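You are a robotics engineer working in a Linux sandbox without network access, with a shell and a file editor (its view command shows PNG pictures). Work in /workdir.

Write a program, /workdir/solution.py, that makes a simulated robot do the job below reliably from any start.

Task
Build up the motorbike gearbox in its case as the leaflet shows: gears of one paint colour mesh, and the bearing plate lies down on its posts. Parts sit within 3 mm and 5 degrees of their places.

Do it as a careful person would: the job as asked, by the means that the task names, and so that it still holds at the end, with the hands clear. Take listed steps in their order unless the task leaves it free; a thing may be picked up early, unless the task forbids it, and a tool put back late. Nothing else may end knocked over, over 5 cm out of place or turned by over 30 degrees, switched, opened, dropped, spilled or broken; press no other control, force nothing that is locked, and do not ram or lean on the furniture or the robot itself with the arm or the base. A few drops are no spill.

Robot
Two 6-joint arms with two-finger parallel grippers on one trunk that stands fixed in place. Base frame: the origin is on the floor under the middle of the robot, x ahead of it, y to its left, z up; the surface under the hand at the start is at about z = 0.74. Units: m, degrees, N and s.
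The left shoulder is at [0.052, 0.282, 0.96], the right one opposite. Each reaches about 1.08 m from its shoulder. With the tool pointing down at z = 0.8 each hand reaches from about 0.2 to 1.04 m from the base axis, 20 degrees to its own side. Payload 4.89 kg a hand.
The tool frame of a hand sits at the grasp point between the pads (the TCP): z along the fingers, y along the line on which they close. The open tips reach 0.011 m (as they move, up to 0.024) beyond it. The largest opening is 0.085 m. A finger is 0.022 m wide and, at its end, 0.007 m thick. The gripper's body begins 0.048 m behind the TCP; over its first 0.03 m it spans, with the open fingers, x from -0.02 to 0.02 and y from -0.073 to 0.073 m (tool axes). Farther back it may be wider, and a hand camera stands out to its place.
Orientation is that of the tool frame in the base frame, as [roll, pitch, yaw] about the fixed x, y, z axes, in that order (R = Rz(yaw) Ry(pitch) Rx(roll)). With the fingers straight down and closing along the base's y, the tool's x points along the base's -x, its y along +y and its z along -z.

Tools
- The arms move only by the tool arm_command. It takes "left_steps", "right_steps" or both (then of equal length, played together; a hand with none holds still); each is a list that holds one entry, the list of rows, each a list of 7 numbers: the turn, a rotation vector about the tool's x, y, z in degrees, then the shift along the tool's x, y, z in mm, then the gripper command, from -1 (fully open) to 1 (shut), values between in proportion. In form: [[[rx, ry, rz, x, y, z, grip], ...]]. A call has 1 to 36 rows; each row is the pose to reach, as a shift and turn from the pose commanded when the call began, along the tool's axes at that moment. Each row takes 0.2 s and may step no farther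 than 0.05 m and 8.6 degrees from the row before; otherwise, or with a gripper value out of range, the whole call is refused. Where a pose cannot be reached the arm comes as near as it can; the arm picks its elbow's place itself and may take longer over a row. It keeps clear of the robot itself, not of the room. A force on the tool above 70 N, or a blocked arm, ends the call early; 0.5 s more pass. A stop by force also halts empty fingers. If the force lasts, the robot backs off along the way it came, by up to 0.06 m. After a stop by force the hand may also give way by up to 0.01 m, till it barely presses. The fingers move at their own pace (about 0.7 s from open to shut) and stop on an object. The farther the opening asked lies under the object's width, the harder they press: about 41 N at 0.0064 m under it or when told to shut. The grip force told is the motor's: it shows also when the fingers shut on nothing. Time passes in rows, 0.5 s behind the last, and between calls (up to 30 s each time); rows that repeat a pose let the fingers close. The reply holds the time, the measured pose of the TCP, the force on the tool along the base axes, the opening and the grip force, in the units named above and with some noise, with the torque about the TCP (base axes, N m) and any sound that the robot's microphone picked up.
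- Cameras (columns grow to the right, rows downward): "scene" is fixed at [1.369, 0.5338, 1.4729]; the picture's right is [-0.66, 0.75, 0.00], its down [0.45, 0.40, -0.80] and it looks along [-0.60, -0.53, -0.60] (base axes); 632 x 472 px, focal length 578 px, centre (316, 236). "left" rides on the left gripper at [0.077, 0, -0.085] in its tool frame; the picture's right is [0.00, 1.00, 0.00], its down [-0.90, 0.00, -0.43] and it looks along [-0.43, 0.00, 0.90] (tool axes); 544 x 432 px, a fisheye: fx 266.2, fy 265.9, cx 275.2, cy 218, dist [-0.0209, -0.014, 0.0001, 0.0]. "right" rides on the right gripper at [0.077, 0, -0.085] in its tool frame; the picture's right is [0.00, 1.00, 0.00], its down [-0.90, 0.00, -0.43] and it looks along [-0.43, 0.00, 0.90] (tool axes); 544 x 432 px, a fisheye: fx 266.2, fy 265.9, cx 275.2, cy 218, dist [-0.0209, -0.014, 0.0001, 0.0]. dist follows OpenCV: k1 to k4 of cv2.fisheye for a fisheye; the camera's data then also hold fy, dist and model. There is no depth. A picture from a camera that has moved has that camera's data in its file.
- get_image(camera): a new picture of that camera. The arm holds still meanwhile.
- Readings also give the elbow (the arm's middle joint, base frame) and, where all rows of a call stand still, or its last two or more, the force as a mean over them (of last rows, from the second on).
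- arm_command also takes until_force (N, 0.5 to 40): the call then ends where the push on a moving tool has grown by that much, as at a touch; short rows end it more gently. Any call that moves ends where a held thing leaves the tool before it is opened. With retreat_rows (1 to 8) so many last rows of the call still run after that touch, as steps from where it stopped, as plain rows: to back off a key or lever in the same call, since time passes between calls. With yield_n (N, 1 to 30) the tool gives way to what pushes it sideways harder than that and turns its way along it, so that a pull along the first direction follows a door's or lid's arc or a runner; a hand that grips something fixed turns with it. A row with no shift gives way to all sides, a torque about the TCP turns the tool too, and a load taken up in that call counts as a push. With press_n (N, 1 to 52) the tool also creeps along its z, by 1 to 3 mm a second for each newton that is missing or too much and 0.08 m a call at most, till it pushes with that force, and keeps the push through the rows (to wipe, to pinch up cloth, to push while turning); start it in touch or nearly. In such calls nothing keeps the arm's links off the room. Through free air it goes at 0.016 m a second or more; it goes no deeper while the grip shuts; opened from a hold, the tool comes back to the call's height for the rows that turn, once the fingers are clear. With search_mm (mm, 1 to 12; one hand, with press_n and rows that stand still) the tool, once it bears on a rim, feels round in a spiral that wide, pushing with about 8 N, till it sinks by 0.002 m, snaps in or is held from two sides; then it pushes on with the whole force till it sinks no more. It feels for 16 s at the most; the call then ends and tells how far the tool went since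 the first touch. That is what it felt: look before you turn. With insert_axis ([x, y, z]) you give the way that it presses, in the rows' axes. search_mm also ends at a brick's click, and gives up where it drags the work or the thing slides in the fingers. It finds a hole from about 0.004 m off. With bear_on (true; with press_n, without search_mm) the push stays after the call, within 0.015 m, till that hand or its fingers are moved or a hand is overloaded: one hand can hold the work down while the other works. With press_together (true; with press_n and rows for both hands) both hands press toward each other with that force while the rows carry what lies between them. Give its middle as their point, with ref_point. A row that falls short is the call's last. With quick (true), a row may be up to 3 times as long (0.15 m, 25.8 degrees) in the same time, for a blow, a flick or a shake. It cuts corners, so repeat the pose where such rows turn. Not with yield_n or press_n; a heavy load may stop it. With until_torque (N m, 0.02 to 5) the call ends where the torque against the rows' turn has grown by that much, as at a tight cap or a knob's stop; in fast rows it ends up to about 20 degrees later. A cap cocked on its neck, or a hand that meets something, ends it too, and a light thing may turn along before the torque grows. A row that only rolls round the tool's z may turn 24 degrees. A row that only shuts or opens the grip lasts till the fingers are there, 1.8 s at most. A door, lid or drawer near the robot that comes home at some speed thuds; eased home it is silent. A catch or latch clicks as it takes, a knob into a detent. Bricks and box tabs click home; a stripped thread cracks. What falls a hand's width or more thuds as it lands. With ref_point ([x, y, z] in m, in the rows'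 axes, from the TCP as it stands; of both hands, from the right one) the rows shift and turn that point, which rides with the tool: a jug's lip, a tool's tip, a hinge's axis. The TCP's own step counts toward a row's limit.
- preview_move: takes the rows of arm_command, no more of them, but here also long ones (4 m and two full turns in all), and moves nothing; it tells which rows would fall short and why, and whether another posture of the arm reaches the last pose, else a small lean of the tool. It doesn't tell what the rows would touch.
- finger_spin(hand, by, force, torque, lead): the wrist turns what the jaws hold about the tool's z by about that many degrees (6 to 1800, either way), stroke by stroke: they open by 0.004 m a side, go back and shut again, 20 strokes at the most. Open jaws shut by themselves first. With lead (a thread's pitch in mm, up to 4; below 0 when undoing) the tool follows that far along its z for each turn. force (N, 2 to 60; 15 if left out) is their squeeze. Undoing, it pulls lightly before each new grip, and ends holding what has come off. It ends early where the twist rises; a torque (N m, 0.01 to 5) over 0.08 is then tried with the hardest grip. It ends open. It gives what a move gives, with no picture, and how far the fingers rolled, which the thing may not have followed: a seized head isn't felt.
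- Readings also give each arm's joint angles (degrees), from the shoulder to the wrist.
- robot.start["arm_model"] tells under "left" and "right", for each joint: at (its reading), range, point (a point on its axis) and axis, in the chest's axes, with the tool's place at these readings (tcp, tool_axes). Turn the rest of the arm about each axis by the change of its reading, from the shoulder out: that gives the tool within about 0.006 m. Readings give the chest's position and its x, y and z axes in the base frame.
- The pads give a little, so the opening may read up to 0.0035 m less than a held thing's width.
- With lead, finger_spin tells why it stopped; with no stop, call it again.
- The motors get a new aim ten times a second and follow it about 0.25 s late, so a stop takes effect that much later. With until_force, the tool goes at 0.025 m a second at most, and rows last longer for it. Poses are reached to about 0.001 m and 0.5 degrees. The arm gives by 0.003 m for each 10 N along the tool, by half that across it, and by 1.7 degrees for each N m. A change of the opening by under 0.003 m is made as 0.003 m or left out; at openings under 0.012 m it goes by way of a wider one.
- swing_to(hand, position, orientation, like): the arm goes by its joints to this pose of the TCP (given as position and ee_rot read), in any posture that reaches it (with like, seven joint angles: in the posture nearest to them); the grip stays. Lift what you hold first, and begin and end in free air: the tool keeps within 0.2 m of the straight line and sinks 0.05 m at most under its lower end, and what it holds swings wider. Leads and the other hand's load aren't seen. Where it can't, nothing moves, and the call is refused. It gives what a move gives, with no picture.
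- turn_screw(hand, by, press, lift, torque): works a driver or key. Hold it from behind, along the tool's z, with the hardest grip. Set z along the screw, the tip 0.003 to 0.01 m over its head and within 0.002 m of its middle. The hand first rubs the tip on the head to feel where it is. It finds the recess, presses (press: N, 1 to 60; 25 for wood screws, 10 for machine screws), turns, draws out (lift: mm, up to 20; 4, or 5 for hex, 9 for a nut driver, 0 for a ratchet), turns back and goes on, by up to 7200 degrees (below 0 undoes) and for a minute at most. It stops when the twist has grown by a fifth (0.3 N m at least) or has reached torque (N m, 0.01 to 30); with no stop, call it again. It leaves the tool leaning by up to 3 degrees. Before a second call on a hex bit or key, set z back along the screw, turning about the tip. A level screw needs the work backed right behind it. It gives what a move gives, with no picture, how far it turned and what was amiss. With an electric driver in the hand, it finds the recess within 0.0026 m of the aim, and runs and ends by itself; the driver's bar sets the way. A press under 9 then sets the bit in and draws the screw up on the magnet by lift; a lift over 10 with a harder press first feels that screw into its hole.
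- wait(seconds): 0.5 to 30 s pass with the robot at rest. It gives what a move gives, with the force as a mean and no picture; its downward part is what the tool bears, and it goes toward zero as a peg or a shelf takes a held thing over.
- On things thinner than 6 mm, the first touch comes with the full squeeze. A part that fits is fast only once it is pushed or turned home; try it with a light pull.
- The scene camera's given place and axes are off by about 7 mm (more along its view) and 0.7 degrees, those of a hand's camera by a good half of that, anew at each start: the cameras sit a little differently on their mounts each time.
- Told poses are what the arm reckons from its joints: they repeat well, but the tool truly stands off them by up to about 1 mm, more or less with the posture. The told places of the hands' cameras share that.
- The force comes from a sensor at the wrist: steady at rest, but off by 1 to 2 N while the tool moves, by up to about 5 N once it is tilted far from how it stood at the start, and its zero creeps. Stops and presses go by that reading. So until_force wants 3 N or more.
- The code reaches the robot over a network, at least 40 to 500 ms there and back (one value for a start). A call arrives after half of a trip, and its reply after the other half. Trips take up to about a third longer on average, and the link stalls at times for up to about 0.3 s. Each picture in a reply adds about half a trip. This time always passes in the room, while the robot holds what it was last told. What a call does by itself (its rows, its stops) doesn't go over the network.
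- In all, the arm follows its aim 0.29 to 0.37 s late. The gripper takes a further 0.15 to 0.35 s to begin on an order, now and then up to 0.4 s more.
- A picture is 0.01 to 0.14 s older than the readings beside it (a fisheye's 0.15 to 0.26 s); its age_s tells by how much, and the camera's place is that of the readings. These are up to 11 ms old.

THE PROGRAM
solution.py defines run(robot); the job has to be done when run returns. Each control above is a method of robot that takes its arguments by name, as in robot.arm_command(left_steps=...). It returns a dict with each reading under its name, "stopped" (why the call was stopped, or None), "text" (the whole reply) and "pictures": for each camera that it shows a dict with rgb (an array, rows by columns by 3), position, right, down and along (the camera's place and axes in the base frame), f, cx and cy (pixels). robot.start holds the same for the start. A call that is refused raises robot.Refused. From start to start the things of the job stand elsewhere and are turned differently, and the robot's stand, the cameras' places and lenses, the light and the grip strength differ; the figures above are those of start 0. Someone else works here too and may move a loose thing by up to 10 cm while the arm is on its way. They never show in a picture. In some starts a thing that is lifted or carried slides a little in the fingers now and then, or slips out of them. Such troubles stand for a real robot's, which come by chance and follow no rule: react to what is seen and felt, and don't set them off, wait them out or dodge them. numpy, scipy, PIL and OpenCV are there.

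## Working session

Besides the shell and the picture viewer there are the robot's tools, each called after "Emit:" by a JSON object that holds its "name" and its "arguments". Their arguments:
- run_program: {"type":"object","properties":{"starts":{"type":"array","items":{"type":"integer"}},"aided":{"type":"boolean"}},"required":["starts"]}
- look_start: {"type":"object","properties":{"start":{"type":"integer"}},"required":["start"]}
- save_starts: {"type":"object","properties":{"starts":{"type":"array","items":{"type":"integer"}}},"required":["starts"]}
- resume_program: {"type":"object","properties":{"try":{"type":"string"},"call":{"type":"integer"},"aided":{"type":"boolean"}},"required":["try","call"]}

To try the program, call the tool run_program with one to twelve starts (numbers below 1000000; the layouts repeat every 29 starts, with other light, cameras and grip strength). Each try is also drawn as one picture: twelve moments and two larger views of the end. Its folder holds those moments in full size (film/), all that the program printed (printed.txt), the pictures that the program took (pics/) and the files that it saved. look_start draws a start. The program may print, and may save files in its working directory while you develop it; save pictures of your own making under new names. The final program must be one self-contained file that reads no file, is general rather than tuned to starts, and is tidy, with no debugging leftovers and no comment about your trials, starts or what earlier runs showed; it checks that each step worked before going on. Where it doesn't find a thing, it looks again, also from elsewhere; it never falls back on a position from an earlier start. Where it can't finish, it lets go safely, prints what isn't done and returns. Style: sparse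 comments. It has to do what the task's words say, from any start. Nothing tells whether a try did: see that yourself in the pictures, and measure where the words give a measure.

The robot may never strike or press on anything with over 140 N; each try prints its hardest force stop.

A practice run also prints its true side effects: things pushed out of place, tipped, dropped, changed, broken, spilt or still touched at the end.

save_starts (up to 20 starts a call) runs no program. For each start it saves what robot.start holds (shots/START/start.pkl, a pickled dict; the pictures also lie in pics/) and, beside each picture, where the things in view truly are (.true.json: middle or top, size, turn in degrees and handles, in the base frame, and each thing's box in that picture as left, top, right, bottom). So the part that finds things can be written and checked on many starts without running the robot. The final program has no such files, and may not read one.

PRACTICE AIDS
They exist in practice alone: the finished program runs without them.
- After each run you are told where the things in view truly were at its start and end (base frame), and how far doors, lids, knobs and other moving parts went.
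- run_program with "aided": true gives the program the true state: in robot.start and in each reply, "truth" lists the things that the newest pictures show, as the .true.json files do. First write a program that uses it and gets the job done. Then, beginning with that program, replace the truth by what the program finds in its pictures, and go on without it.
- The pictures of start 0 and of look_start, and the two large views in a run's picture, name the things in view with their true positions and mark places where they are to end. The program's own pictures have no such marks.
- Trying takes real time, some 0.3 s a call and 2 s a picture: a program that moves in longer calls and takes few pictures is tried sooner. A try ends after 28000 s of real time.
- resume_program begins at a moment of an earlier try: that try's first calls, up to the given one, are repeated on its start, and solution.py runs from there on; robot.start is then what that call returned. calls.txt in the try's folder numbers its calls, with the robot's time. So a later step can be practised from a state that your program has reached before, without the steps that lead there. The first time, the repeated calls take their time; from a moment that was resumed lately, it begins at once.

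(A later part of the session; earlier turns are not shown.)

```bash
cd /workdir && ls && wc -l src/*.py && cat src/p6_job.py
```

```text
__pycache__
ba1.py
cam.py
chk.py
col.py
d.sh
data.py
dev.py
drops.py
e1.py
e10.py
e11.py
e2.py
e3.py
e4.py
e5.py
e6.py
e7.py
e8.py
e9.py
ed.py
exp_base.py
far.py
far2.py
far3.py
far4.py
feas.py
fk.py
hand.py
kin.py
lay.pkl
lay.py
lk.py
m0.pkl
mk.sh
mkcal.py
mont.py
near.py
pics
q.py
rep.py
runs
shots
side.py
slips.py
solution.py
solution_ok.bak
src
src_ctx5
src_ctx6
src_ctx7
src_ctx8
st.py
start0
sv.pkl
t1.py
t10.py
t11.py
t11.sh
t12.py
t13.py
t14.py
t15.py
t16.py
t17.py
t18.py
t19.py
t2.py
t20.py
t21.py
t22.py
t23.py
t24.py
t25.py
t26.py
t27.py
t28.py
t29.py
t3.py
t30.py
t31.py
t32.py
t33.py
t34.py
t4.py
t5.py
t6.py
t7.py
t8.py
t9.py
truth.py
v
w.sh
   198 src/p1_view.py
   236 src/p2_arm.py
   224 src/p3_chart.py
   433 src/p4_parts.py
   134 src/p5_room.py
   115 src/p5b_fall.py
   572 src/p6_job.py
    13 src/x_arm.py
    13 src/x_bore.py
     8 src/x_cal.py
    54 src/x_dbg.py
    38 src/x_drop.py
    13 src/x_drop2.py
    50 src/x_drop3.py
     4 src/x_end.py
    15 src/x_survey.py
  2120 total

class Job:
    """Looks over the bench, then fits the parts one by one."""

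    def __init__(self, robot):
        readings = dict(robot.start)
        self.robot, self.hands = robot, [Hand(robot, name, readings) for name in HANDS]
        self.hand, self.parts = self.hands[0], parts_in_order()
        self.case, self.clutter, self.rack_block = None, None, None
        self.leaflets, self.fixed, self.racked, self.round = [], [], [], []

    def loose(self, besides):
        """The other parts that lie about in known places."""
        return [part for part in self.parts if not (part is besides or part.fitted or part.centre is None)]

    def room(self, without=None, later=False):
        """The bench as it is, or as it will be later, when it is the turn of the part left out."""
        before = self.parts[:self.parts.index(without)] if later else []
        blocks = [part.block() for part in self.parts if part.centre is not None and part not in (without, *before)]
        blocks += [block(*[part.place_in(self.case)] * 2, part.width / 2, part.seat + part.height) for part in before]
        return Room(self.leaflets, self.fixed + self.rack() + blocks, self.clutter)

    def go(self, hand, goal):
        """Brings a hand to a pose, the other one out of the way first."""
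        if hand is not self.hand:
            self.go(self.hand, self.hand.rest)
            self.hand = hand
        route = self.room().route(hand, hand.pose, goal, hand.gap, hand.hold.balls if hand.hold else ())
        if route is None:
            raise Trouble(f'the {hand.name} arm finds no free way')
        hand.move(*route)

    def viewpoint(self, hand, point, distance, yaw, part):
        """(cost, pose) of the free pose that looks at a point most nearly from this distance and side."""
        turn, lean, farther = patch(np.arange(-180, 180, 15), np.arange(-50, 21, 10), (0, 0.03, 0.08)).T
        poses = hand.unwound(backed(make_pose(point, yaw + turn, lean), distance + farther))
        sight = np.linspace(point, poses[:, :3] + tool_axes(poses) @ CAMERA, 20)[2:]
        hidden = self.room(part).distance(sight, 0).min(0) < 6 * MM
        cost = abs(turn) / 60 + abs(lean) / 25 + farther / 0.035 + 2 * hidden * (part is not None)
        cost[self.room().clearance(hand, poses, OPEN) < 0.015] = np.inf
        return cost.min(), poses[cost.argmin()]

    def look_from(self, hand, pose):
        self.go(hand, pose)
        if hand.grip > -1:
            hand.set_gap(OPEN)
        return hand.look().mask_leaflets(self.leaflets if self.clutter else [])

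    def look_at(self, hand, point, distance, yaws, part=None):
        found = [self.viewpoint(hand, point, distance, yaw, part) for yaw in yaws]
        return [self.look_from(hand, pose) for cost, pose in found if np.isfinite(cost)]

    def survey(self):
        """Finds the case and the leaflets from high up; gives each hand's pictures."""
        views = {hand: [View(self.robot.start['pictures'][hand.name])] for hand in self.hands}
        for hand in self.hands:
            hand.move(shifted(hand.pose, 0.06 * UP), hand.rest)
        for turn in (0, 40):
            for hand in self.hands:
                for x, y, yaw, lean in SURVEY:
                    hand.move(make_pose((x, y * hand.side, TABLE + 0.345), (yaw + turn * (not lean)) * hand.side, lean))
                    views[hand].append(hand.look())
                    self.round.append((hand, hand.pose, views[hand][-1]))
                hand.move(hand.rest)
                hand.tint = np.median([view.tint for view in views[hand]], 0)
            self.case = find_case(sum(views.values(), []))
            if self.case:
                self.leaflets = find_leaflets(sum(views.values(), []), self.case.middle)
                return views
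        raise Trouble('the case was not found')

    def measure_case(self, views):
        """Each hand measures the case for itself, and with it how its camera sits."""
        self.fixed = [block(self.case.middle, self.case.middle, 1.0, SHAFT_TOP)]
        for hand in self.hands:
            for distance in (0.1, 0.13):
                yaws = hand.swing(self.case.middle) + np.array([-135, -70, 0, 70, 135])
                views[hand] += self.look_at(hand, self.case.middle + 0.06 * UP, distance, yaws)
                hand.mount, hand.case, holes_seen = calibrate(views[hand], self.case, np.zeros(6))
                if holes_seen >= 18:
                    break
            else:
                raise Trouble(f'the {hand.name} camera could not measure the case')
            self.case = hand.case
            for yaw in np.arange(-22.5, -180, -45) * hand.side:
                for view in self.look_at(hand, self.case.middle + 0.06 * UP - 0.06 * heading(yaw), 0.1, [yaw]):
                    self.round.append((hand, hand.pose, view))
                    views[hand].append(view)
        self.fixed = self.case.blocks()

    def sightings(self, part, chart):
        """Where a chart shows the part, apart from the case, the rack and the other parts."""
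        others = [other for other in self.parts if other.centre is not None and other is not part]
        alike = [other for other in others if other.paint == part.paint and other.name != part.name]
        taken = [other.block() for other in others if other.sure or other not in alike or not self.clutter]
        taken += self.rack() * ('shaft' not in part.name)
        vacant = ~covered(chart.points, taken, 4 * MM) & ~self.case.holds(chart.points)
        vacant &= np.min([apart(chart.points, hand.base) for hand in self.hands], 0) < 1.14
        if part.sure:
            vacant &= self.clutter.distance(chart.points.reshape(-1, 3)).reshape(vacant.shape) > 0
        return [found[1:] for found in part.sightings(chart, self.case, vacant) if not covered(found[1], taken, 4 * MM)]

    def rack(self):
        """The rack runs on from the input shaft past the output shaft."""
        first, second = (part.centre for part in self.parts[:2])
        if self.rack_block is None and first is not None and second is not None and apart(first, second) < 0.06:
            way = heading(bearing(second - first))
            return [block(first - 0.005 * way, first + 0.205 * way, 0.022, TABLE + 0.022)]
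        return self.rack_block or []

    def take_stock(self, views):
        self.leaflets = find_leaflets(views, self.case.middle)
        views = [view.mask_leaflets(self.leaflets) for view in views]
        chart = Chart(views, self.case.middle - 0.46, self.case.middle + 0.46, 2 * MM)
        for k in (PLATE, *range(2, 12), 1, 0, DRUM, 12, 13):
            part = self.parts[k]
            found = self.sightings(part, chart)
            if k == 0 and self.parts[1].centre is not None:
                part.last_seen = self.parts[1].centre
                found = [f for f in found if apart(f[0], part.last_seen) < 0.06]
            if found:
                part.centre, part.axis = found[0]
                part.hints = [centre for centre, _ in found[1:5]]
        self.clutter = Clutter(Chart(views, (0.25, -0.85), (1.2, 0.85), 4 * MM), self.case)
        self.clutter.forget(self.room().blocks)

    def can_seat(self, hand, hold):
        """The handiest free pose in which a held part sits in its place, if there is one."""
        part = hold.part
        poses = hand.unwound(part.seatings(hold, hand.case))
        poses[:, 2] = np.maximum(poses[:, 2], SHAFT_TOP - PALM if isinstance(part, Ring) else 0)
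        room, way = self.room(part), np.linspace(0, SHAFT_TOP + 0.015 - part.seat, 4)
        free = np.min([room.clearance(hand, shifted(poses, rise * UP), part.width + 0.01) for rise in way], 0)
        free = np.minimum(free, MM if abs(hold.upright_lean) < 2 else 6 * MM)
        return poses[free.argmax()] if (free > 0).any() else None

    def choose_grasp(self, part, hands, groups=None, later=False):
        """(hand, poses from the grasp outward, whether it can be fitted as it is then held), or None."""
        room, options = self.room(part, later), []
        for rank, poses in enumerate(list(part.grasps())[:groups]):
            for hand in hands:
                ways, free = room.ways_out(hand, part, poses, part.width + SPREAD)
                merit = np.minimum(free, 0.012) - abs(ways[:, 0, 3] - hand.pose[3]) * 1e-5 + 2 * MM * (hand is self.hand)
                for k in np.argsort(-merit)[:2]:
                    if free[k] > 0.5 * MM:
                        direct = self.can_seat(hand, Hold(part, ways[k, 0], 0)) is not None
                        options.append(((free[k] > 3 * MM, direct, -rank, merit[k]), (hand, ways[k], direct)))
            if any(all(score[:2]) for score, _ in options):
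                break
        return max(options, key=lambda option: option[0])[1] if options else None

    def handy_at(self, part, centre, axis, groups, to_fit):
        """Whether the part could be taken in its turn, or even fitted at once, from anywhere close to a place."""
        known, part.axis, handy = (part.centre, part.axis), axis, True
        for part.centre in centre + around(4) * 8 * MM:
            grasp = handy and self.choose_grasp(part, part.takers or self.hands, groups, later=True)
            handy = grasp and (grasp[2] or not to_fit)
        earlier = [other for other in self.loose(part) if self.parts.index(other) < self.parts.index(part)]
        handy = handy and all(self.in_reach(other) for other in earlier if to_fit and apart(other.centre, centre) < 0.14)
        part.centre, part.axis = known
        return handy

    def nearest_hand(self, point):
        return min(self.hands, key=lambda hand: apart(point, hand.base) - 0.1 * (hand is self.hand))

    def search(self, part, spots):
        for spot in spots:
            spot, hand = at_height(spot, TABLE), self.nearest_hand(spot)
            views = self.look_at(hand, spot, 0.17, hand.swing(spot) + np.array([-120, 0, 120]))
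            for centre, axis in self.sightings(part, Chart(views, spot - 0.2, spot + 0.2, 1.5 * MM))[:3] if views else ():
                yield centre, axis, False

    def compare(self, part):
        """Takes the first round of pictures again, and seeks the part in what is new in them."""
        pairs = [(self.look_from(hand, pose), earlier)
                 for hand, pose, earlier in sorted(self.round, key=lambda stop: stop[0] is not self.hand)
                 if self.room().clearance(hand, pose[None], OPEN, (), 1)[0] > 0.01]
        known = [other.block() for other in self.parts if other.centre is not None]
        change = Change(pairs, self.case, self.leaflets, self.fixed + self.rack(), known + self.racked)
        blobs = change.blobs(part.width)[:5]
        for blob in blobs:
            for centre, axis in self.sightings(part, Chart(change.views, blob - 0.2, blob + 0.2, 2 * MM))[:2]:
                if apart(centre, blob) < abs(part.pieces()).max():
                    yield centre, axis, False
        fits = [change.fit(part, blob) for blob in blobs[:3]]
        for likeness, centre, axis in sorted(fits, key=lambda fit: 0.03 * part.doubts(fit[1]) - fit[0]):
            if likeness > 0.25:
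                yield centre, axis, True

    def leads(self, part):
        """(centre, axis, whether askew) where the part may be: where it was, then ever farther from there."""
        if part.centre is not None:
            part.last_seen, part.centre = part.centre, None
            if not part.askew:
                yield part.last_seen, part.axis, False
        start = self.case.middle if part.last_seen is None else part.last_seen
        if not part.askew:
            yield from self.search(part, [start] + [hint for hint in part.hints if not covered(hint, self.room().blocks, 0)])
        yield from self.compare(part)
        spots = self.case.middle + patch(np.arange(-1.5, 2) * 0.2, np.arange(-2, 3) * 0.21)
        yield from self.search(part, sorted(spots, key=lambda spot: apart(spot, start)))

    def inspect(self, part, doubts):
        """Measures the part from close by, with the hand that is to take it; tells whether it is there."""
        grasp = self.choose_grasp(part, self.hands)
        hand = grasp[0] if grasp else self.nearest_hand(part.centre)
        swing = hand.swing(part.centre)
        yaw = grasp[1][0, 3] if grasp else swing
        turns = np.arange(isinstance(part, Rod) + doubts, -1, -1) * np.copysign(80, swing - yaw)
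        views = self.look_at(hand, part.centre, 0.1 if part.long else 0.07, yaw + turns, part)
        likeness, part.centre, part.axis = part.inspect(views)
        return likeness > part.least_likeness[doubts]

    def find(self, part):
        doubted, expected = [], part.centre
        for centre, axis, askew in self.leads(part):
            doubts = part.doubts(centre) + sum(apart(centre, place) < 0.01 for place in doubted)
            part.centre, part.axis, part.askew = centre, axis, askew
            if doubts < 8 if askew else doubts < 2 and self.inspect(part, doubts):
                break
            doubted.append(centre)
            part.centre = None
        else:
            raise Missing(f'the {part.name} was not found')
        for other in self.loose(part):
            if not askew and covered(other.centre, [part.block()], 0):
                other.centre, other.last_seen, other.sure = None, expected, False
        part.hints, part.sure = [], True
        self.clutter.forget([part.block()] * (not askew) + self.rack())

    def take(self, hand, way, part, opening):
        grasp, lifted, clear = way
        hand.set_gap(opening)
        self.go(hand, clear)
        hand.probe(lifted, grasp)
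        pose = hand.pose
        part.misleads.append(part.centre)
        if np.linalg.norm(pose[:3] - grasp[:3]) > (7 if part.askew else 2.5) * MM:
            hand.move(backed(pose, 0.02))
            raise Trouble(f'the fingers met something on their way to the {part.name}')
        hand.set_gap(0)
        out = [shifted(stage, pose[:3] - grasp[:3]) for stage in (lifted, clear)]
< truncated lines 355-395 >
...02 * UP, *path[::4])], 0)
                if free.max() > -MM:
                    pose = hand.unwound(poses[np.argmax(np.minimum(free / MM, 3) - abs(lean) / 45 - abs(offset))])
                    part.centre = centre + path[-1]
                    merit = max(self.choose_snatch(part, [hand], [SPREAD / 2])[0], -15) + min(gaps[-1].min() / MM, 2)
                    options.append((merit - part.doubts(part.centre), hand, pose, path[-1]))
                    break
        part.centre = centre
        return max(options, key=lambda option: option[0])[1:] if options else None

    def drag(self, part):
        plan = self.plan_drag(part)
        part.misleads += [part.centre] * (1 if plan else 3)
        if plan is None:
            raise Trouble(f'the {part.name} lies where the fingers cannot get at it')
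        hand, pose, stroke = plan
        hand.set_gap(0)
        self.go(hand, shifted(pose, 0.02 * UP))
        if hand.probe(shifted(pose, -6 * MM * UP)):
            pose = shifted(hand.pose, -2 * MM * UP)
            hand.probe(pose, shifted(pose, stroke), force=20)
        hand.move(shifted(hand.pose, 4 * MM * UP), backed(shifted(hand.pose, 4 * MM * UP), 0.02), step=0.015)

    def put(self, hand, pose, leeway):
        """Lowers the held part to this pose and lets go, if it gets that near."""
        hold, part = hand.hold, hand.hold.part
        self.go(hand, shifted(pose, 0.03 * UP))
        hand.settle(shifted(pose, 0.03 * UP), 0.7 * MM)
        hand.probe(shifted(pose, -4 * MM * UP), force=3.5)
        if hand.position[2] - pose[2] > leeway:
            hand.move(shifted(hand.pose, 0.025 * UP), step=0.015)
            return False
        part.centre, part.axis = part.rested(*hold.placed(pose)) if part.askew else hold.placed(pose)
        part.askew = False
        hand.release(part.width + 6 * MM)
        hand.move(backed(hand.pose, part.height - part.bite + 0.02), step=0.015)
        return True

    def set_down(self, hand):
        """Stands the held part on a free spot, or lays it there, so that it can be taken better."""
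        hold, room = hand.hold, self.room()
        part, spots = hold.part, self.case.middle + patch(np.arange(-0.24, 0.25, 0.03), np.arange(-0.36, 0.37, 0.03))
        spots = spots[(room.distance(spots + 5 * MM * UP, part.width / 2) > 0.03) & ~self.case.holds(spots)]
        spots = sorted(spots, key=lambda s: apart(s, hand.position) + apart(s, self.case.middle) + apart(s, hand.base))
        ways = [(hold.upright_lean, 1), (hold.resting_lean, 4)][::-1 if part.long else 1]
        for lean, groups in [(np.clip(hold.resting_lean, -45, 45), 4), (hold.pose[4], 12)] if part.askew else ways:
            for spot in spots[:40]:
                poses = hand.unwound(hold.poses(spot + hold.hang(lean) * UP, np.arange(0, 360, 15), lean))
                free = np.min([room.clearance(hand, stage, part.width + SPREAD, hold.balls)
                               for stage in (poses, shifted(poses, 0.03 * UP), backed(poses, 0.04))], 0)
                for pose in sorted(poses[free > 6 * MM], key=lambda p: abs(p[3] - hand.pose[3]))[:12:3]:
                    centre, axis = part.rested(*hold.placed(pose))
                    if self.handy_at(part, centre, axis, groups, axis[2] or part.long):
                        if self.put(hand, pose, 0.035 if part.long or part.askew else 9 * MM):
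                            return
                        break
        raise Trouble(f'there is no free spot for the {part.name}')

    def lower(self, hand, part, seated):
        """Feels the held part into its hole or onto its shaft, and a gear into mesh."""
        def rise():
            return hand.position[2] - seated[2]

        mouth = part.mouth - hand.hold.placed(seated)[0][2] + part.height / 2
        slide = part.slide(hand.look(), *hand.hold.placed(hand.pose)) @ heading(seated[3])
        for count, (along, across) in enumerate(TRIES):
            if count == 1 and isinstance(part, Rod):
                # A rod may have slid down in the fingers; a touch beside the hole tells how far.
                beside = shifted(seated, 11.5 * MM * heading(self.case.angle + 90))
                hand.move(shifted(hand.pose, 0.028 * UP), shifted(beside, (rise() + 0.028) * UP), step=0.015)
                hand.probe(shifted(beside, (mouth - 2 * MM) * UP))
                seated = shifted(seated, (rise() - mouth) * UP)
                hand.move(shifted(hand.pose, 8 * MM * UP))
            aim = shifted(seated, turned(np.array([along * MM - slide, across * MM, 0]), seated[3]))
            if not hand.probe(shifted(aim, (mouth + 8 * MM) * UP)):
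                hand.settle(shifted(aim, (mouth + 8 * MM) * UP))
                hand.probe(shifted(aim, -MM * UP), force=6)
            if part.tight:
                hand.press(40, search_mm=4)
                return
            if rise() < mouth - 4 * MM:
                break
            hand.move(shifted(hand.pose, 8 * MM * UP))
        else:
            raise Trouble(f'the {part.name} does not go in')
        for turn in (1, -1, 2, -2, 3, -3, 0.5, -0.5, 1.5, -1.5, 2.5, -2.5) if part.teeth else ():
            if rise() > 4 * MM:
                yaw = aim[3] + turn * 60 / part.teeth
                hand.move(shifted(hand.pose, 2 * MM * UP), make_pose(aim[:3] + (rise() + 2 * MM) * UP, yaw))
                hand.probe(make_pose(aim[:3] - MM * UP, hand.pose[3]), force=6)

    def press_home(self, part):
        """Bears on the fitted part with the finger tips; tells how far it stands above its place."""
        heights = []
        for hole, gap in part.touches():
            top, options = part.seat + part.height, []
            for hand in self.hands:
                poses = hand.unwound(make_pose(at_height(hand.case.holes[hole], OVER), hand.case.angle + np.array([0, 180])))
                cost = abs(poses[:, 3] - hand.pose[3]) + 400 * (hand is not self.hand)
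                options += zip(cost + 1000 * (self.room().clearance(hand, poses, gap, (), 1) < 0), (hand, hand), poses)
            _, hand, above = min(options, key=lambda option: option[0])
            self.go(hand, above)
            hand.set_gap(gap)
            hand.settle(above, 0.8 * MM)
            hand.probe(make_pose(at_height(above, top + TIPS - 5 * MM), above[3]))
            height = hand.position[2] - TIPS - top
            if height > (-3 * MM if part.tight else 1.5 * MM):
                height = hand.press(part.push, top + TIPS + 0.7 * MM) - TIPS - top
            hand.move(above, step=0.02)
            heights.append(height)
        return max(heights, key=abs)

    def seat(self, hand, part, seated):
        above = shifted(seated, (SHAFT_TOP + 0.015 - part.seat) * UP)
        try:
            self.go(hand, above)
            self.lower(hand, part, seated)
        except Slipped as trouble:
            if apart(hand.position, above) > 0.01:
                raise
            print(f'Feeling for it: {trouble} over its place.')
        part.let_go = True
        hand.release(part.width)
        hand.move(shifted(hand.pose, max(OVER - hand.position[2], 0) * UP), step=0.02)

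    def confirm(self, part):
        height = self.press_home(part)
        part.last_seen, part.fitted, part.stuck = part.place_in(self.hand.case), abs(height) < 2.2 * MM, height > 2.2 * MM
        part.let_go = part.tight and part.stuck and height < 9 * MM
        if height > -2.2 * MM:
            part.centre, part.axis = part.last_seen + height * UP, part.axis_in(self.hand.case)
        if not part.fitted:
            raise Trouble(f'the {part.name} is not home: the fingers felt {height / MM:+.0f} mm')

    def plan_sweep(self, part, holds):
        """(hand, hold, pose beside the part, stroke) with which a slanting rod pushes a far part within reach."""
        room, radius = self.room(part), (part.height if part.lying else part.width) / 2
        for push in np.vstack([around(36) * length for length in np.arange(0.03 if part.lying else 0.045, 0.16, 0.015)]):
            if room.distance(np.linspace(part.centre, part.centre + push), radius).min() < 5 * MM:
                continue
            yaw, stroke = wrap(bearing(push) + 90, 180), push + RUN_UP * unit(push)
            foot = part.centre - unit(push) * (radius + 5.5 * MM + RUN_UP) + 2.5 * MM * heading(yaw) * (not part.lying)
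            for (hand, hold), tilt in itertools.product(holds, (55, 50, 45, 40)):
                centre = backed(make_pose(at_height(foot, TABLE + 5 * MM), yaw, tilt), hold.part.height / 2)[:3]
                pose = hand.unwound(hold.poses(centre, yaw, hold.upright_lean + tilt))
                path = np.linspace(pose, shifted(pose, stroke), 8)
                free = room.clearance(hand, np.r_[path, shifted(path, 0.04 * UP)], hold.part.width, hold.balls).min()
                if free > 5 * MM:
                    if self.handy_at(part, *part.rested(part.centre + push, UP), 8 if part.lying else 12, False):
                        return hand, hold, pose, stroke
                    break
        return None

    def sweep_in(self, part):
        """Pushes a part that is out of reach along the bench with a shaft or the drum; tells whether it could."""
        rods = [rod for rod in self.loose(part) if isinstance(rod, Rod) and rod.long]
        for rod in rods:
            if rod.misleads:
                self.find(rod)
        grasps = {(hand, rod): self.choose_grasp(rod, [hand]) for rod in rods for hand in self.hands if not rod.askew}
        plan = self.plan_sweep(part, [(hand, Hold(rod, grasp[1][0], 0)) for (hand, rod), grasp in grasps.items() if grasp])
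        if plan is None:
            return self.hand_over(part, [rod for rod in rods if self.in_reach(rod) and not rod.lying])
        hand, hold, pose, stroke = plan
        way = grasps[hand, hold.part][1]
        self.take(hand, way, hold.part, hold.part.width + SPREAD)
        self.go(hand, shifted(pose, 0.04 * UP))
        hand.probe(pose)
        hand.probe(shifted(hand.pose, stroke), force=10)
        part.centre = part.centre + stroke - RUN_UP * unit(stroke)
        beside = shifted(hand.pose, -RUN_UP * unit(stroke))
        hand.move(beside, shifted(beside, 0.04 * UP), step=0.015)
        if not self.put(hand, way[0], 9 * MM):
            self.set_down(hand)
        self.find(part)
        return True

    def hand_over(self, part, rods):
        """Picks up a rod for the hand that could sweep a part in with it; tells whether there was one."""
        plan = self.plan_sweep(part, [(hand, Hold(rod, rod.pinches(0, 0)[0], 0)) for rod in rods for hand in self.hands])
        if plan:
            hand, rod = plan[0], plan[1].part
            rod.takers = [hand]
            self.pick_up(rod)
        return bool(plan)

    def unblock(self, part, groups):
        """Picks up a neighbour that keeps the hand from a part; tells whether there was one."""
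        others = [other for other in self.loose(part) if 'shaft' not in other.name]
        for other in sorted(others, key=lambda other: apart(other.centre, part.centre))[:4]:
            place, other.centre = other.centre, None
            helps, other.centre = self.choose_grasp(part, self.hands, groups), place
            if helps and self.choose_grasp(other, self.hands, 12):
                self.find(other)
                self.pick_up(other)
                return True
        return False

    def pick_up(self, part):
        """Takes a part, or else does what lets it be taken next time."""
        if part.askew:
            if part.doubts(part.centre) % 3 == 2 or not self.retrieve(part):
                self.drag(part)
            return
        for groups in (12, None):
            grasp = self.choose_grasp(part, [self.hand], 12) or self.choose_grasp(part, self.hands, groups)
            if grasp:
                return self.take(*grasp[:2], part, part.width + SPREAD)
            if self.unblock(part, groups) or part.lying and self.retrieve(part) or groups and self.sweep_in(part):
                return
        if not self.retrieve(part):
            part.misleads.append(part.centre)
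            raise Trouble(f'the {part.name} lies where the fingers cannot get at it')

    def in_reach(self, part):
        return part.centre is not None and not part.askew and bool(self.choose_grasp(part, self.hands, 12, later=True))

    def bring_in_reach(self, part):
        """Moves a part that could not be taken in its turn; tells whether there is no more to do."""
        if not self.in_reach(part):
            self.find(part)
            if not self.in_reach(part):
                self.pick_up(part)
                return False
        return True

    def fit(self, part):
        if not part.let_go:
            if not part.stuck:
                self.find(part)
            part.stuck = False
            self.pick_up(part)
            seated = self.can_seat(self.hand, self.hand.hold) if part.centre is None and not part.askew else None
            if seated is None:
                return False
            self.seat(self.hand, part, seated)
        self.confirm(part)
        return True

    def persist(self, step, part):
        """Repeats a step, each time with empty fingers, till it tells that it is done."""
        for _ in range(16):
            try:
                if self.hand.hold:
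                    self.set_down(self.hand)
                if step(part):
                    return
            except Missing:
                raise
            except (Trouble, self.robot.Refused) as trouble:
                print(f'Trying again: {trouble}.')
        raise Trouble(f'too many tries with the {part.name}')

    def build(self):
        views = self.survey()
        self.measure_case(views)
        self.take_stock(sum(views.values(), []))
        for k in (DRUM, 1, 0):
            self.find(self.parts[k])
        self.rack_block, self.racked = self.rack(), [shaft.block() for shaft in self.parts[:2]]
        for part in self.parts * 2:
            try:
                self.persist(self.bring_in_reach, part)
            except Trouble as trouble:
                print(f'Left for later: {trouble}.')
        for part in self.parts:
            self.persist(self.fit, part)

    def empty_hand(self):
        """Sets down what is still held, if need be where it was taken."""
        try:
            if self.hand.hold:
                self.set_down(self.hand)
        finally:
            if self.hand.hold:
                self.put(self.hand, self.hand.hold.pose, np.inf)

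    def withdraw(self):
        self.go(self.hand, self.hand.rest)


def run(robot):
    job = Job(robot)
    for stage in (job.build, job.empty_hand, job.withdraw):
        try:
            stage()
        except Exception as trouble:
            print(f'Stopped: {trouble}.')
    left = [part.name for part in job.parts if not part.fitted]
    print(f'Not fitted: {", ".join(left)}.' if left else 'The gearbox is built up.')
```

```bash
cd /workdir && cat src/p2_arm.py
```

```text
class Trouble(Exception):
    pass


class Slipped(Trouble):
    pass


class Missing(Trouble):
    pass


def make_pose(point, yaw, lean=0.0):
    """The fingers point down, then tip toward the yaw by the lean; they always close on a level line."""
    point, yaw, lean = np.asarray(point, float), np.asarray(yaw, float), np.asarray(lean, float)
    return np.stack(np.broadcast_arrays(point[..., 0], point[..., 1], point[..., 2], yaw, lean), -1)


def tool_axes(pose):
    lean = np.radians(pose[..., 4:5])
    y = heading(pose[..., 3] + 90)
    z = heading(pose[..., 3]) * np.sin(lean) - UP * np.cos(lean)
    return np.stack([np.cross(y, z), y, z], -1)


def shifted(pose, shift):
    moved = np.array(pose, float)
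    moved[..., :3] += shift
    return moved


def backed(pose, distance):
    return shifted(pose, -np.asarray(distance)[..., None] * tool_axes(pose)[..., 2])


def between(start, goal, step, turn):
    change = goal - start
    count = int(max(np.linalg.norm(change[:3]) / step, np.hypot(*change[3:]) / turn)) + 1
    return start + change * np.arange(1, count + 1)[:, None] / count


def tip_reach(gap):
    """How far the finger tips reach beyond the TCP at this opening."""
    return np.sqrt(0.0572 ** 2 - ((gap - 0.012) / 2) ** 2) - 0.033


def hand_balls(gap):
    """The gripper as balls (x, y, z, radius) in the tool frame; the first 24 are the pads."""
    half, tip = gap / 2 / MM, tip_reach(gap) / MM
    pairs = [(x, half + 6, tip - z, 6) for x in (-6, 0, 6) for z in (5, 14, 23, 32)]
    pairs += [(x, half + y, tip - z, 11) for x in (-8, 8) for y, z in ((13, 44), (21, 58), (20, 74))]
    pairs += [(x, 47 + half * 0.28, z, 15) for x in (-6, 6) for z in (-62, -82)]
    pairs += [(0, 16, -68, 21), (0, 22, -96, 26), (54, 8, -112, 16), (83, 9, -100, 22), (-42, 9, -102, 20)]
    return np.array([(x, side * y, z, r) for x, y, z, r in pairs for side in (1, -1)]) * MM


def pinch(point, yaw, lean, gap, aside):
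    """Poses that bring the edge of the finger tips to a point, so far aside from that edge's middle."""
    poses = make_pose(point, yaw, lean)
    return shifted(backed(poses, tip_reach(gap)), -tool_axes(poses)[..., 0] * np.asarray(aside)[..., None])


class Hold:
    """How a part sits in the fingers."""

    def __init__(self, part, pose, gap):
        axes, balls = tool_axes(pose), part.balls()
        if not part.long and part.axis @ axes[:, 2] > 0:
            part.axis = -part.axis
        self.part, self.pose, self.gap, self.angle = part, pose, gap, bearing(part.axis)
        self.centre = (part.centre - pose[:3]) @ axes * (1, 0, 1)
        self.axis = unit(part.axis @ axes * (1, part.askew, 1))
        self.balls = np.c_[(balls[:, :3] - pose[:3]) @ axes, balls[:, 3]]
        tilt = part.tilt(pose[3])
        self.upright_lean = pose[4] + tilt
        self.resting_lean = pose[4] + (wrap(tilt - 90, 180) if part.lying else tilt)

    def hang(self, lean):
        """How far the part reaches below its centre."""
        return (self.balls[:, 3] - (self.balls[:, :3] - self.centre) @ tool_axes(make_pose(UP, 0, lean))[2]).max()

    def poses(self, centre, yaw, lean):
        """Poses that bring the part's centre to a point."""
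        poses = make_pose(centre, yaw, lean)
        return shifted(poses, -tool_axes(poses) @ self.centre)

    def placed(self, pose):
        """The part's centre and axis in a pose."""
        return pose[:3] + tool_axes(pose) @ self.centre, np.round(tool_axes(pose) @ self.axis, 9)


class Hand:
    """One arm: its readings, its shape in a given pose, and its plain moves."""

    def __init__(self, robot, name, readings):
        self.robot, self.name, self.readings = robot, name, readings
        self.side = 1 if name == 'left' else -1
        self.base = np.add(readings['chest position'], robot.start['arm_model'][name]['point'][0])
        self.rest = make_pose((0.42, 0.56 * self.side, TABLE + 0.4), 0)
        self.grip, self.hold = -1.0, None
        self.mount, self.tint, self.case = np.zeros(6), None, None

    def reading(self, key):
        return np.array(self.readings[f'{self.name}_{key}'], float)

    @property
    def position(self):
        return self.reading('position')

    @property
    def axes(self):
        return Rotation.from_euler('xyz', self.reading('ee_rot'), degrees=True).as_matrix()

    @property
    def gap(self):
        return float(self.reading('finger_gap'))

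    @property
    def pose(self):
        _, y, z = self.axes.T
        yaw = bearing(y) - 90
        return self.unwound(make_pose(self.position, yaw, np.degrees(np.arctan2(z @ heading(yaw), -z[2]))))

    def swing(self, wrist):
        """The bearing of the plane in which the arm folds."""
        offset = np.arcsin(0.134 / np.maximum(apart(wrist, self.base), 0.135))
        return bearing(wrist - self.base) + self.side * np.degrees(offset)

    def unwound(self, pose):
        """The same pose, its yaw counted the way that the wrist can turn."""
        pose, swing = np.array(pose, float), self.swing(backed(pose, 0.242)[..., :3])
        pose[..., 3] = swing + wrap(pose[..., 3] - swing)
        return pose

    def shape(self, poses, slack):
        """Whether the poses can be reached, and the arm in them as balls (centres, radii)."""
        x, _, z = np.moveaxis(tool_axes(poses), -1, 0)
        wrist = poses[:, :3] - 0.242 * z
        swing = self.swing(wrist)
        out, across = heading(swing), heading(swing + 90)
        inward, link = -self.side * across, unit(np.cross(z, across))
        knuckle = wrist - 0.1 * link - 0.134 * inward
        ahead, above = ((knuckle - self.base) * out).sum(1), knuckle[:, 2] - self.base[2]
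        span = np.hypot(ahead, above)
        rise = np.arctan2(above, ahead) + np.arccos(np.minimum((0.425 ** 2 + span ** 2 - 0.392 ** 2) / (0.85 * span), 1))
        elbow = self.base + 0.425 * (out * np.cos(rise)[:, None] + UP * np.sin(rise)[:, None])
        roll = np.degrees(np.arctan2((np.cross(link, x) * z).sum(1), -(x * link).sum(1)))
        roll = wrap(roll - poses[:, 3] + swing) + poses[:, 3] - swing
        tilt = np.degrees(np.arctan2((z * out).sum(1), -z[:, 2]))
        reached = ((span < 0.812 + 0.003 * slack) & (span > 0.22) & (abs(roll) < 166 + 3 * slack)
                   & (abs((z * across).sum(1)) < 0.93) & (tilt > -55) & (wrist[:, 0] > 0.26)
                   & (np.minimum(wrist[:, 1] * self.side, poses[:, 1] * self.side) > -0.34))
        balls = [(self.base + (elbow - self.base) * t + 0.138 * inward, 0.075) for t in np.linspace(0.45, 1, 10)]
        balls += [(elbow + t * inward, 0.08) for t in (0.02, 0.06, 0.1, 0.14)]
        balls += [(elbow + (knuckle - elbow) * t + 0.007 * inward, 0.07) for t in np.linspace(0.1, 1, 12)]
        balls += [(knuckle + t * inward, 0.053) for t in (0.06, 0.1, 0.134)] + [(wrist - 0.05 * link, 0.053)]
        balls += [(wrist + t * z, radius) for t, radius in ((-0.015, 0.053), (0.02, 0.053), (0.06, 0.045), (0.1, 0.041))]
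        return reached, np.stack([p for p, _ in balls], 1), np.array([r for _, r in balls])

    def has_lost(self, stopped):
        """A part that was taken askew may turn in the fingers and still be held."""
        turned_over = abs(self.gap - self.hold.gap) > 3 * MM and not self.hold.part.askew
        return turned_over or self.gap < 2 * MM or 'left the tool' in stopped

    def send(self, rows, **options):
        reply = self.robot.arm_command(**{f'{self.name}_steps': [rows]}, **options)
        self.readings.update(reply)
        if self.hold and self.has_lost(reply['stopped'] or ''):
            part = self.hold.part
            part.last_seen = self.position
            self.release(self.hold.gap)
            raise Slipped(f'the {part.name} slipped out of the fingers')
        return reply['stopped']

    def follow(self, poses, **options):
        """Runs through poses that lie a row apart; tells why it was stopped, if it was."""
        for first in range(0, len(poses), 22):
            part, axes = np.array(poses[first:first + 22]), self.axes
            turns = Rotation.from_matrix(axes.T @ tool_axes(part)).as_rotvec(degrees=True)
            shifts = (part[:, :3] - self.position) @ axes / MM
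            stopped = self.send(np.c_[turns, shifts, np.full(len(part), self.grip)].tolist(), **options)
            if stopped:
                return stopped
        return None

    def move(self, *goals, step=0.04):
        """Straight lines through free air, with a halt at each goal."""
        poses, start = [], self.pose
        for goal in goals:
            poses += [*between(start, goal, step, 7.0), goal, goal]
            start = goal
        stopped = self.follow(poses[:-1])
        if stopped or np.linalg.norm(self.position - start[:3]) > 0.008:
            raise Trouble(f'the {self.name} arm fell short of its aim ({stopped or "out of reach"})')

    def settle(self, goal, tolerance=0.4 * MM):
        for _ in range(3):
            pose = self.pose
            if apart(pose, goal) > tolerance or abs(pose[3:] - goal[3:]).max() > tolerance / MM:
                self.move(pose + 0.7 * (goal - pose))

    def probe(self, *goals, force=5.0):
        """Creeps through the goals; tells whether it met something."""
        legs = [between(start, goal, 5 * MM, 3.0) for start, goal in zip((self.pose, *goals), goals)]
        return bool(self.follow(np.vstack(legs), until_force=force))

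    def bear(self, force, give, rows):
        """One step toward a straight push with this force; the arm gives by so many mm a newton."""
        shift = (self.reading('contact_force') @ self.axes + force * UP) * (0.2, 0.2, give)
        self.send([[0.0, 0.0, 0.0, *np.clip(shift, -25, 25).tolist(), self.grip]] * rows)

    def press(self, force, down_to=np.inf, **options):
        """Pushes along the fingers, straighter and harder while above a height; eases off and tells how low it got."""
        self.send([[0.0] * 6 + [self.grip]] * 12, press_n=force, **options)
        for share in (1.0, 1.05, 1.1, 1.15, 1.2, 1.2):
            if self.position[2] > down_to:
                self.bear(share * force, 0.3, 6)
        height = self.position[2]
        for _ in range(5):
            if np.linalg.norm(self.reading('contact_force')) > 5:
                self.bear(0, 0.45, 2)
        return height

    def release(self, width):
        self.hold = None
        self.set_gap(max(width, self.gap) + 10 * MM)

    def set_gap(self, gap):
        self.grip = float(np.clip(1 - gap / 0.0425, -1, 1))
        self.send([[0.0] * 6 + [self.grip]])

    def look(self):
        view = View(self.robot.get_image(camera=self.name)['pictures'][self.name], self.tint)
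        return view.remount(self.mount)
```

```bash
cd /workdir && sed -n 215,305p src/p6_job.py
```

```text
        doubted, expected = [], part.centre
        for centre, axis, askew in self.leads(part):
            doubts = part.doubts(centre) + sum(apart(centre, place) < 0.01 for place in doubted)
            part.centre, part.axis, part.askew = centre, axis, askew
            if doubts < 8 if askew else doubts < 2 and self.inspect(part, doubts):
                break
            doubted.append(centre)
            part.centre = None
        else:
            raise Missing(f'the {part.name} was not found')
        for other in self.loose(part):
            if not askew and covered(other.centre, [part.block()], 0):
                other.centre, other.last_seen, other.sure = None, expected, False
        part.hints, part.sure = [], True
        self.clutter.forget([part.block()] * (not askew) + self.rack())

    def take(self, hand, way, part, opening):
        grasp, lifted, clear = way
        hand.set_gap(opening)
        self.go(hand, clear)
        hand.probe(lifted, grasp)
        pose = hand.pose
        part.misleads.append(part.centre)
        if np.linalg.norm(pose[:3] - grasp[:3]) > (7 if part.askew else 2.5) * MM:
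            hand.move(backed(pose, 0.02))
            raise Trouble(f'the fingers met something on their way to the {part.name}')
        hand.set_gap(0)
        out = [shifted(stage, pose[:3] - grasp[:3]) for stage in (lifted, clear)]
        if hand.gap > 2.5 * MM if part.askew else -2.5 * MM < hand.gap - part.width < 1.2 * MM:
            hand.hold, part.last_seen, part.centre = Hold(part, pose, hand.gap), part.centre, None
            if not (part.askew and hand.probe(out[0], force=25)):
                part.misleads.pop()
                return hand.move(*out, step=0.015)
        hand.release(opening - 10 * MM)
        hand.move(*out)
        raise Trouble(f'the fingers did not get the {part.name}')

    def choose_snatch(self, part, hands, spreads):
        """(merit, hand, poses from the grasp outward, opening) however the part has fallen; it differs at each try."""
        room, options, random = self.room(part), [], np.random.default_rng(len(part.misleads))
        for hand, spread in itertools.product(hands, spreads):
            for width, poses, awkward in part.snatches(self.case.floors(part.centre)[-1], spread):
                ways, free = room.ways_out(hand, part, poses, width + spread)
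                free = np.minimum(free, room.clearance(hand, ways[:, 0], width - 2 * MM))
                merit = (np.minimum(free, 3 * MM) + spread / 3) / MM - awkward + 0.3 * len(part.misleads) * random.random()
                merit[free < -(2.5 + 0.3 * part.doubts(part.centre)) * MM] = -np.inf
                options.append((merit.max(), hand, ways[merit.argmax()], width + spread))
        return max(options, key=lambda option: option[0])

    def retrieve(self, part):
        """Takes a part however it has fallen; tells whether there was a way."""
        merit, hand, way, opening = self.choose_snatch(part, self.hands, (SPREAD, SPREAD / 2))
        if np.isfinite(merit):
            part.askew = True
            self.take(hand, way, part, opening)
        return np.isfinite(merit)

    def plan_drag(self, part):
        """(hand, pose with the shut finger tips on the part, stroke) that draws it to where it can be taken best."""
        room, balls, centre, options = self.room(part), part.balls(), part.centre, []
        yaw, lean, offset = patch(self.case.angle + np.arange(0, 360, 30), np.arange(-45, 46, 15), (-0.35, 0, 0.35)).T
        points = centre + min(part.width, part.height) / 2 * UP + heading(yaw) * offset[:, None] * part.width
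        poses = pinch(points, yaw, lean, 0, 10 * MM * np.sign(lean))
        for angle, length in itertools.product(self.case.angle + np.arange(0, 360, 20), (0.007, 0.014, 0.022, 0.032)):
            path = np.linspace(np.zeros(3), length * heading(angle), 9)
            gaps = room.distance(balls[:, :3] + path[:, None], balls[:, 3])
            for hand in self.hands if (gaps > np.minimum(gaps[0], 0) - 2 * MM).all() else ():
                free = np.min([room.clearance(hand, hand.unwound(shifted(poses, shift)), -5 * MM)
                               for shift in (0.02 * UP, *path[::4])], 0)
                if free.max() > -MM:
                    pose = hand.unwound(poses[np.argmax(np.minimum(free / MM, 3) - abs(lean) / 45 - abs(offset))])
                    part.centre = centre + path[-1]
                    merit = max(self.choose_snatch(part, [hand], [SPREAD / 2])[0], -15) + min(gaps[-1].min() / MM, 2)
                    options.append((merit - part.doubts(part.centre), hand, pose, path[-1]))
                    break
        part.centre = centre
        return max(options, key=lambda option: option[0])[1:] if options else None

    def drag(self, part):
        plan = self.plan_drag(part)
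        part.misleads += [part.centre] * (1 if plan else 3)
        if plan is None:
            raise Trouble(f'the {part.name} lies where the fingers cannot get at it')
        hand, pose, stroke = plan
        hand.set_gap(0)
        self.go(hand, shifted(pose, 0.02 * UP))
        if hand.probe(shifted(pose, -6 * MM * UP)):
            pose = shifted(hand.pose, -2 * MM * UP)
            hand.probe(pose, shifted(pose, stroke), force=20)
        hand.move(shifted(hand.pose, 4 * MM * UP), backed(shifted(hand.pose, 4 * MM * UP), 0.02), step=0.015)
```

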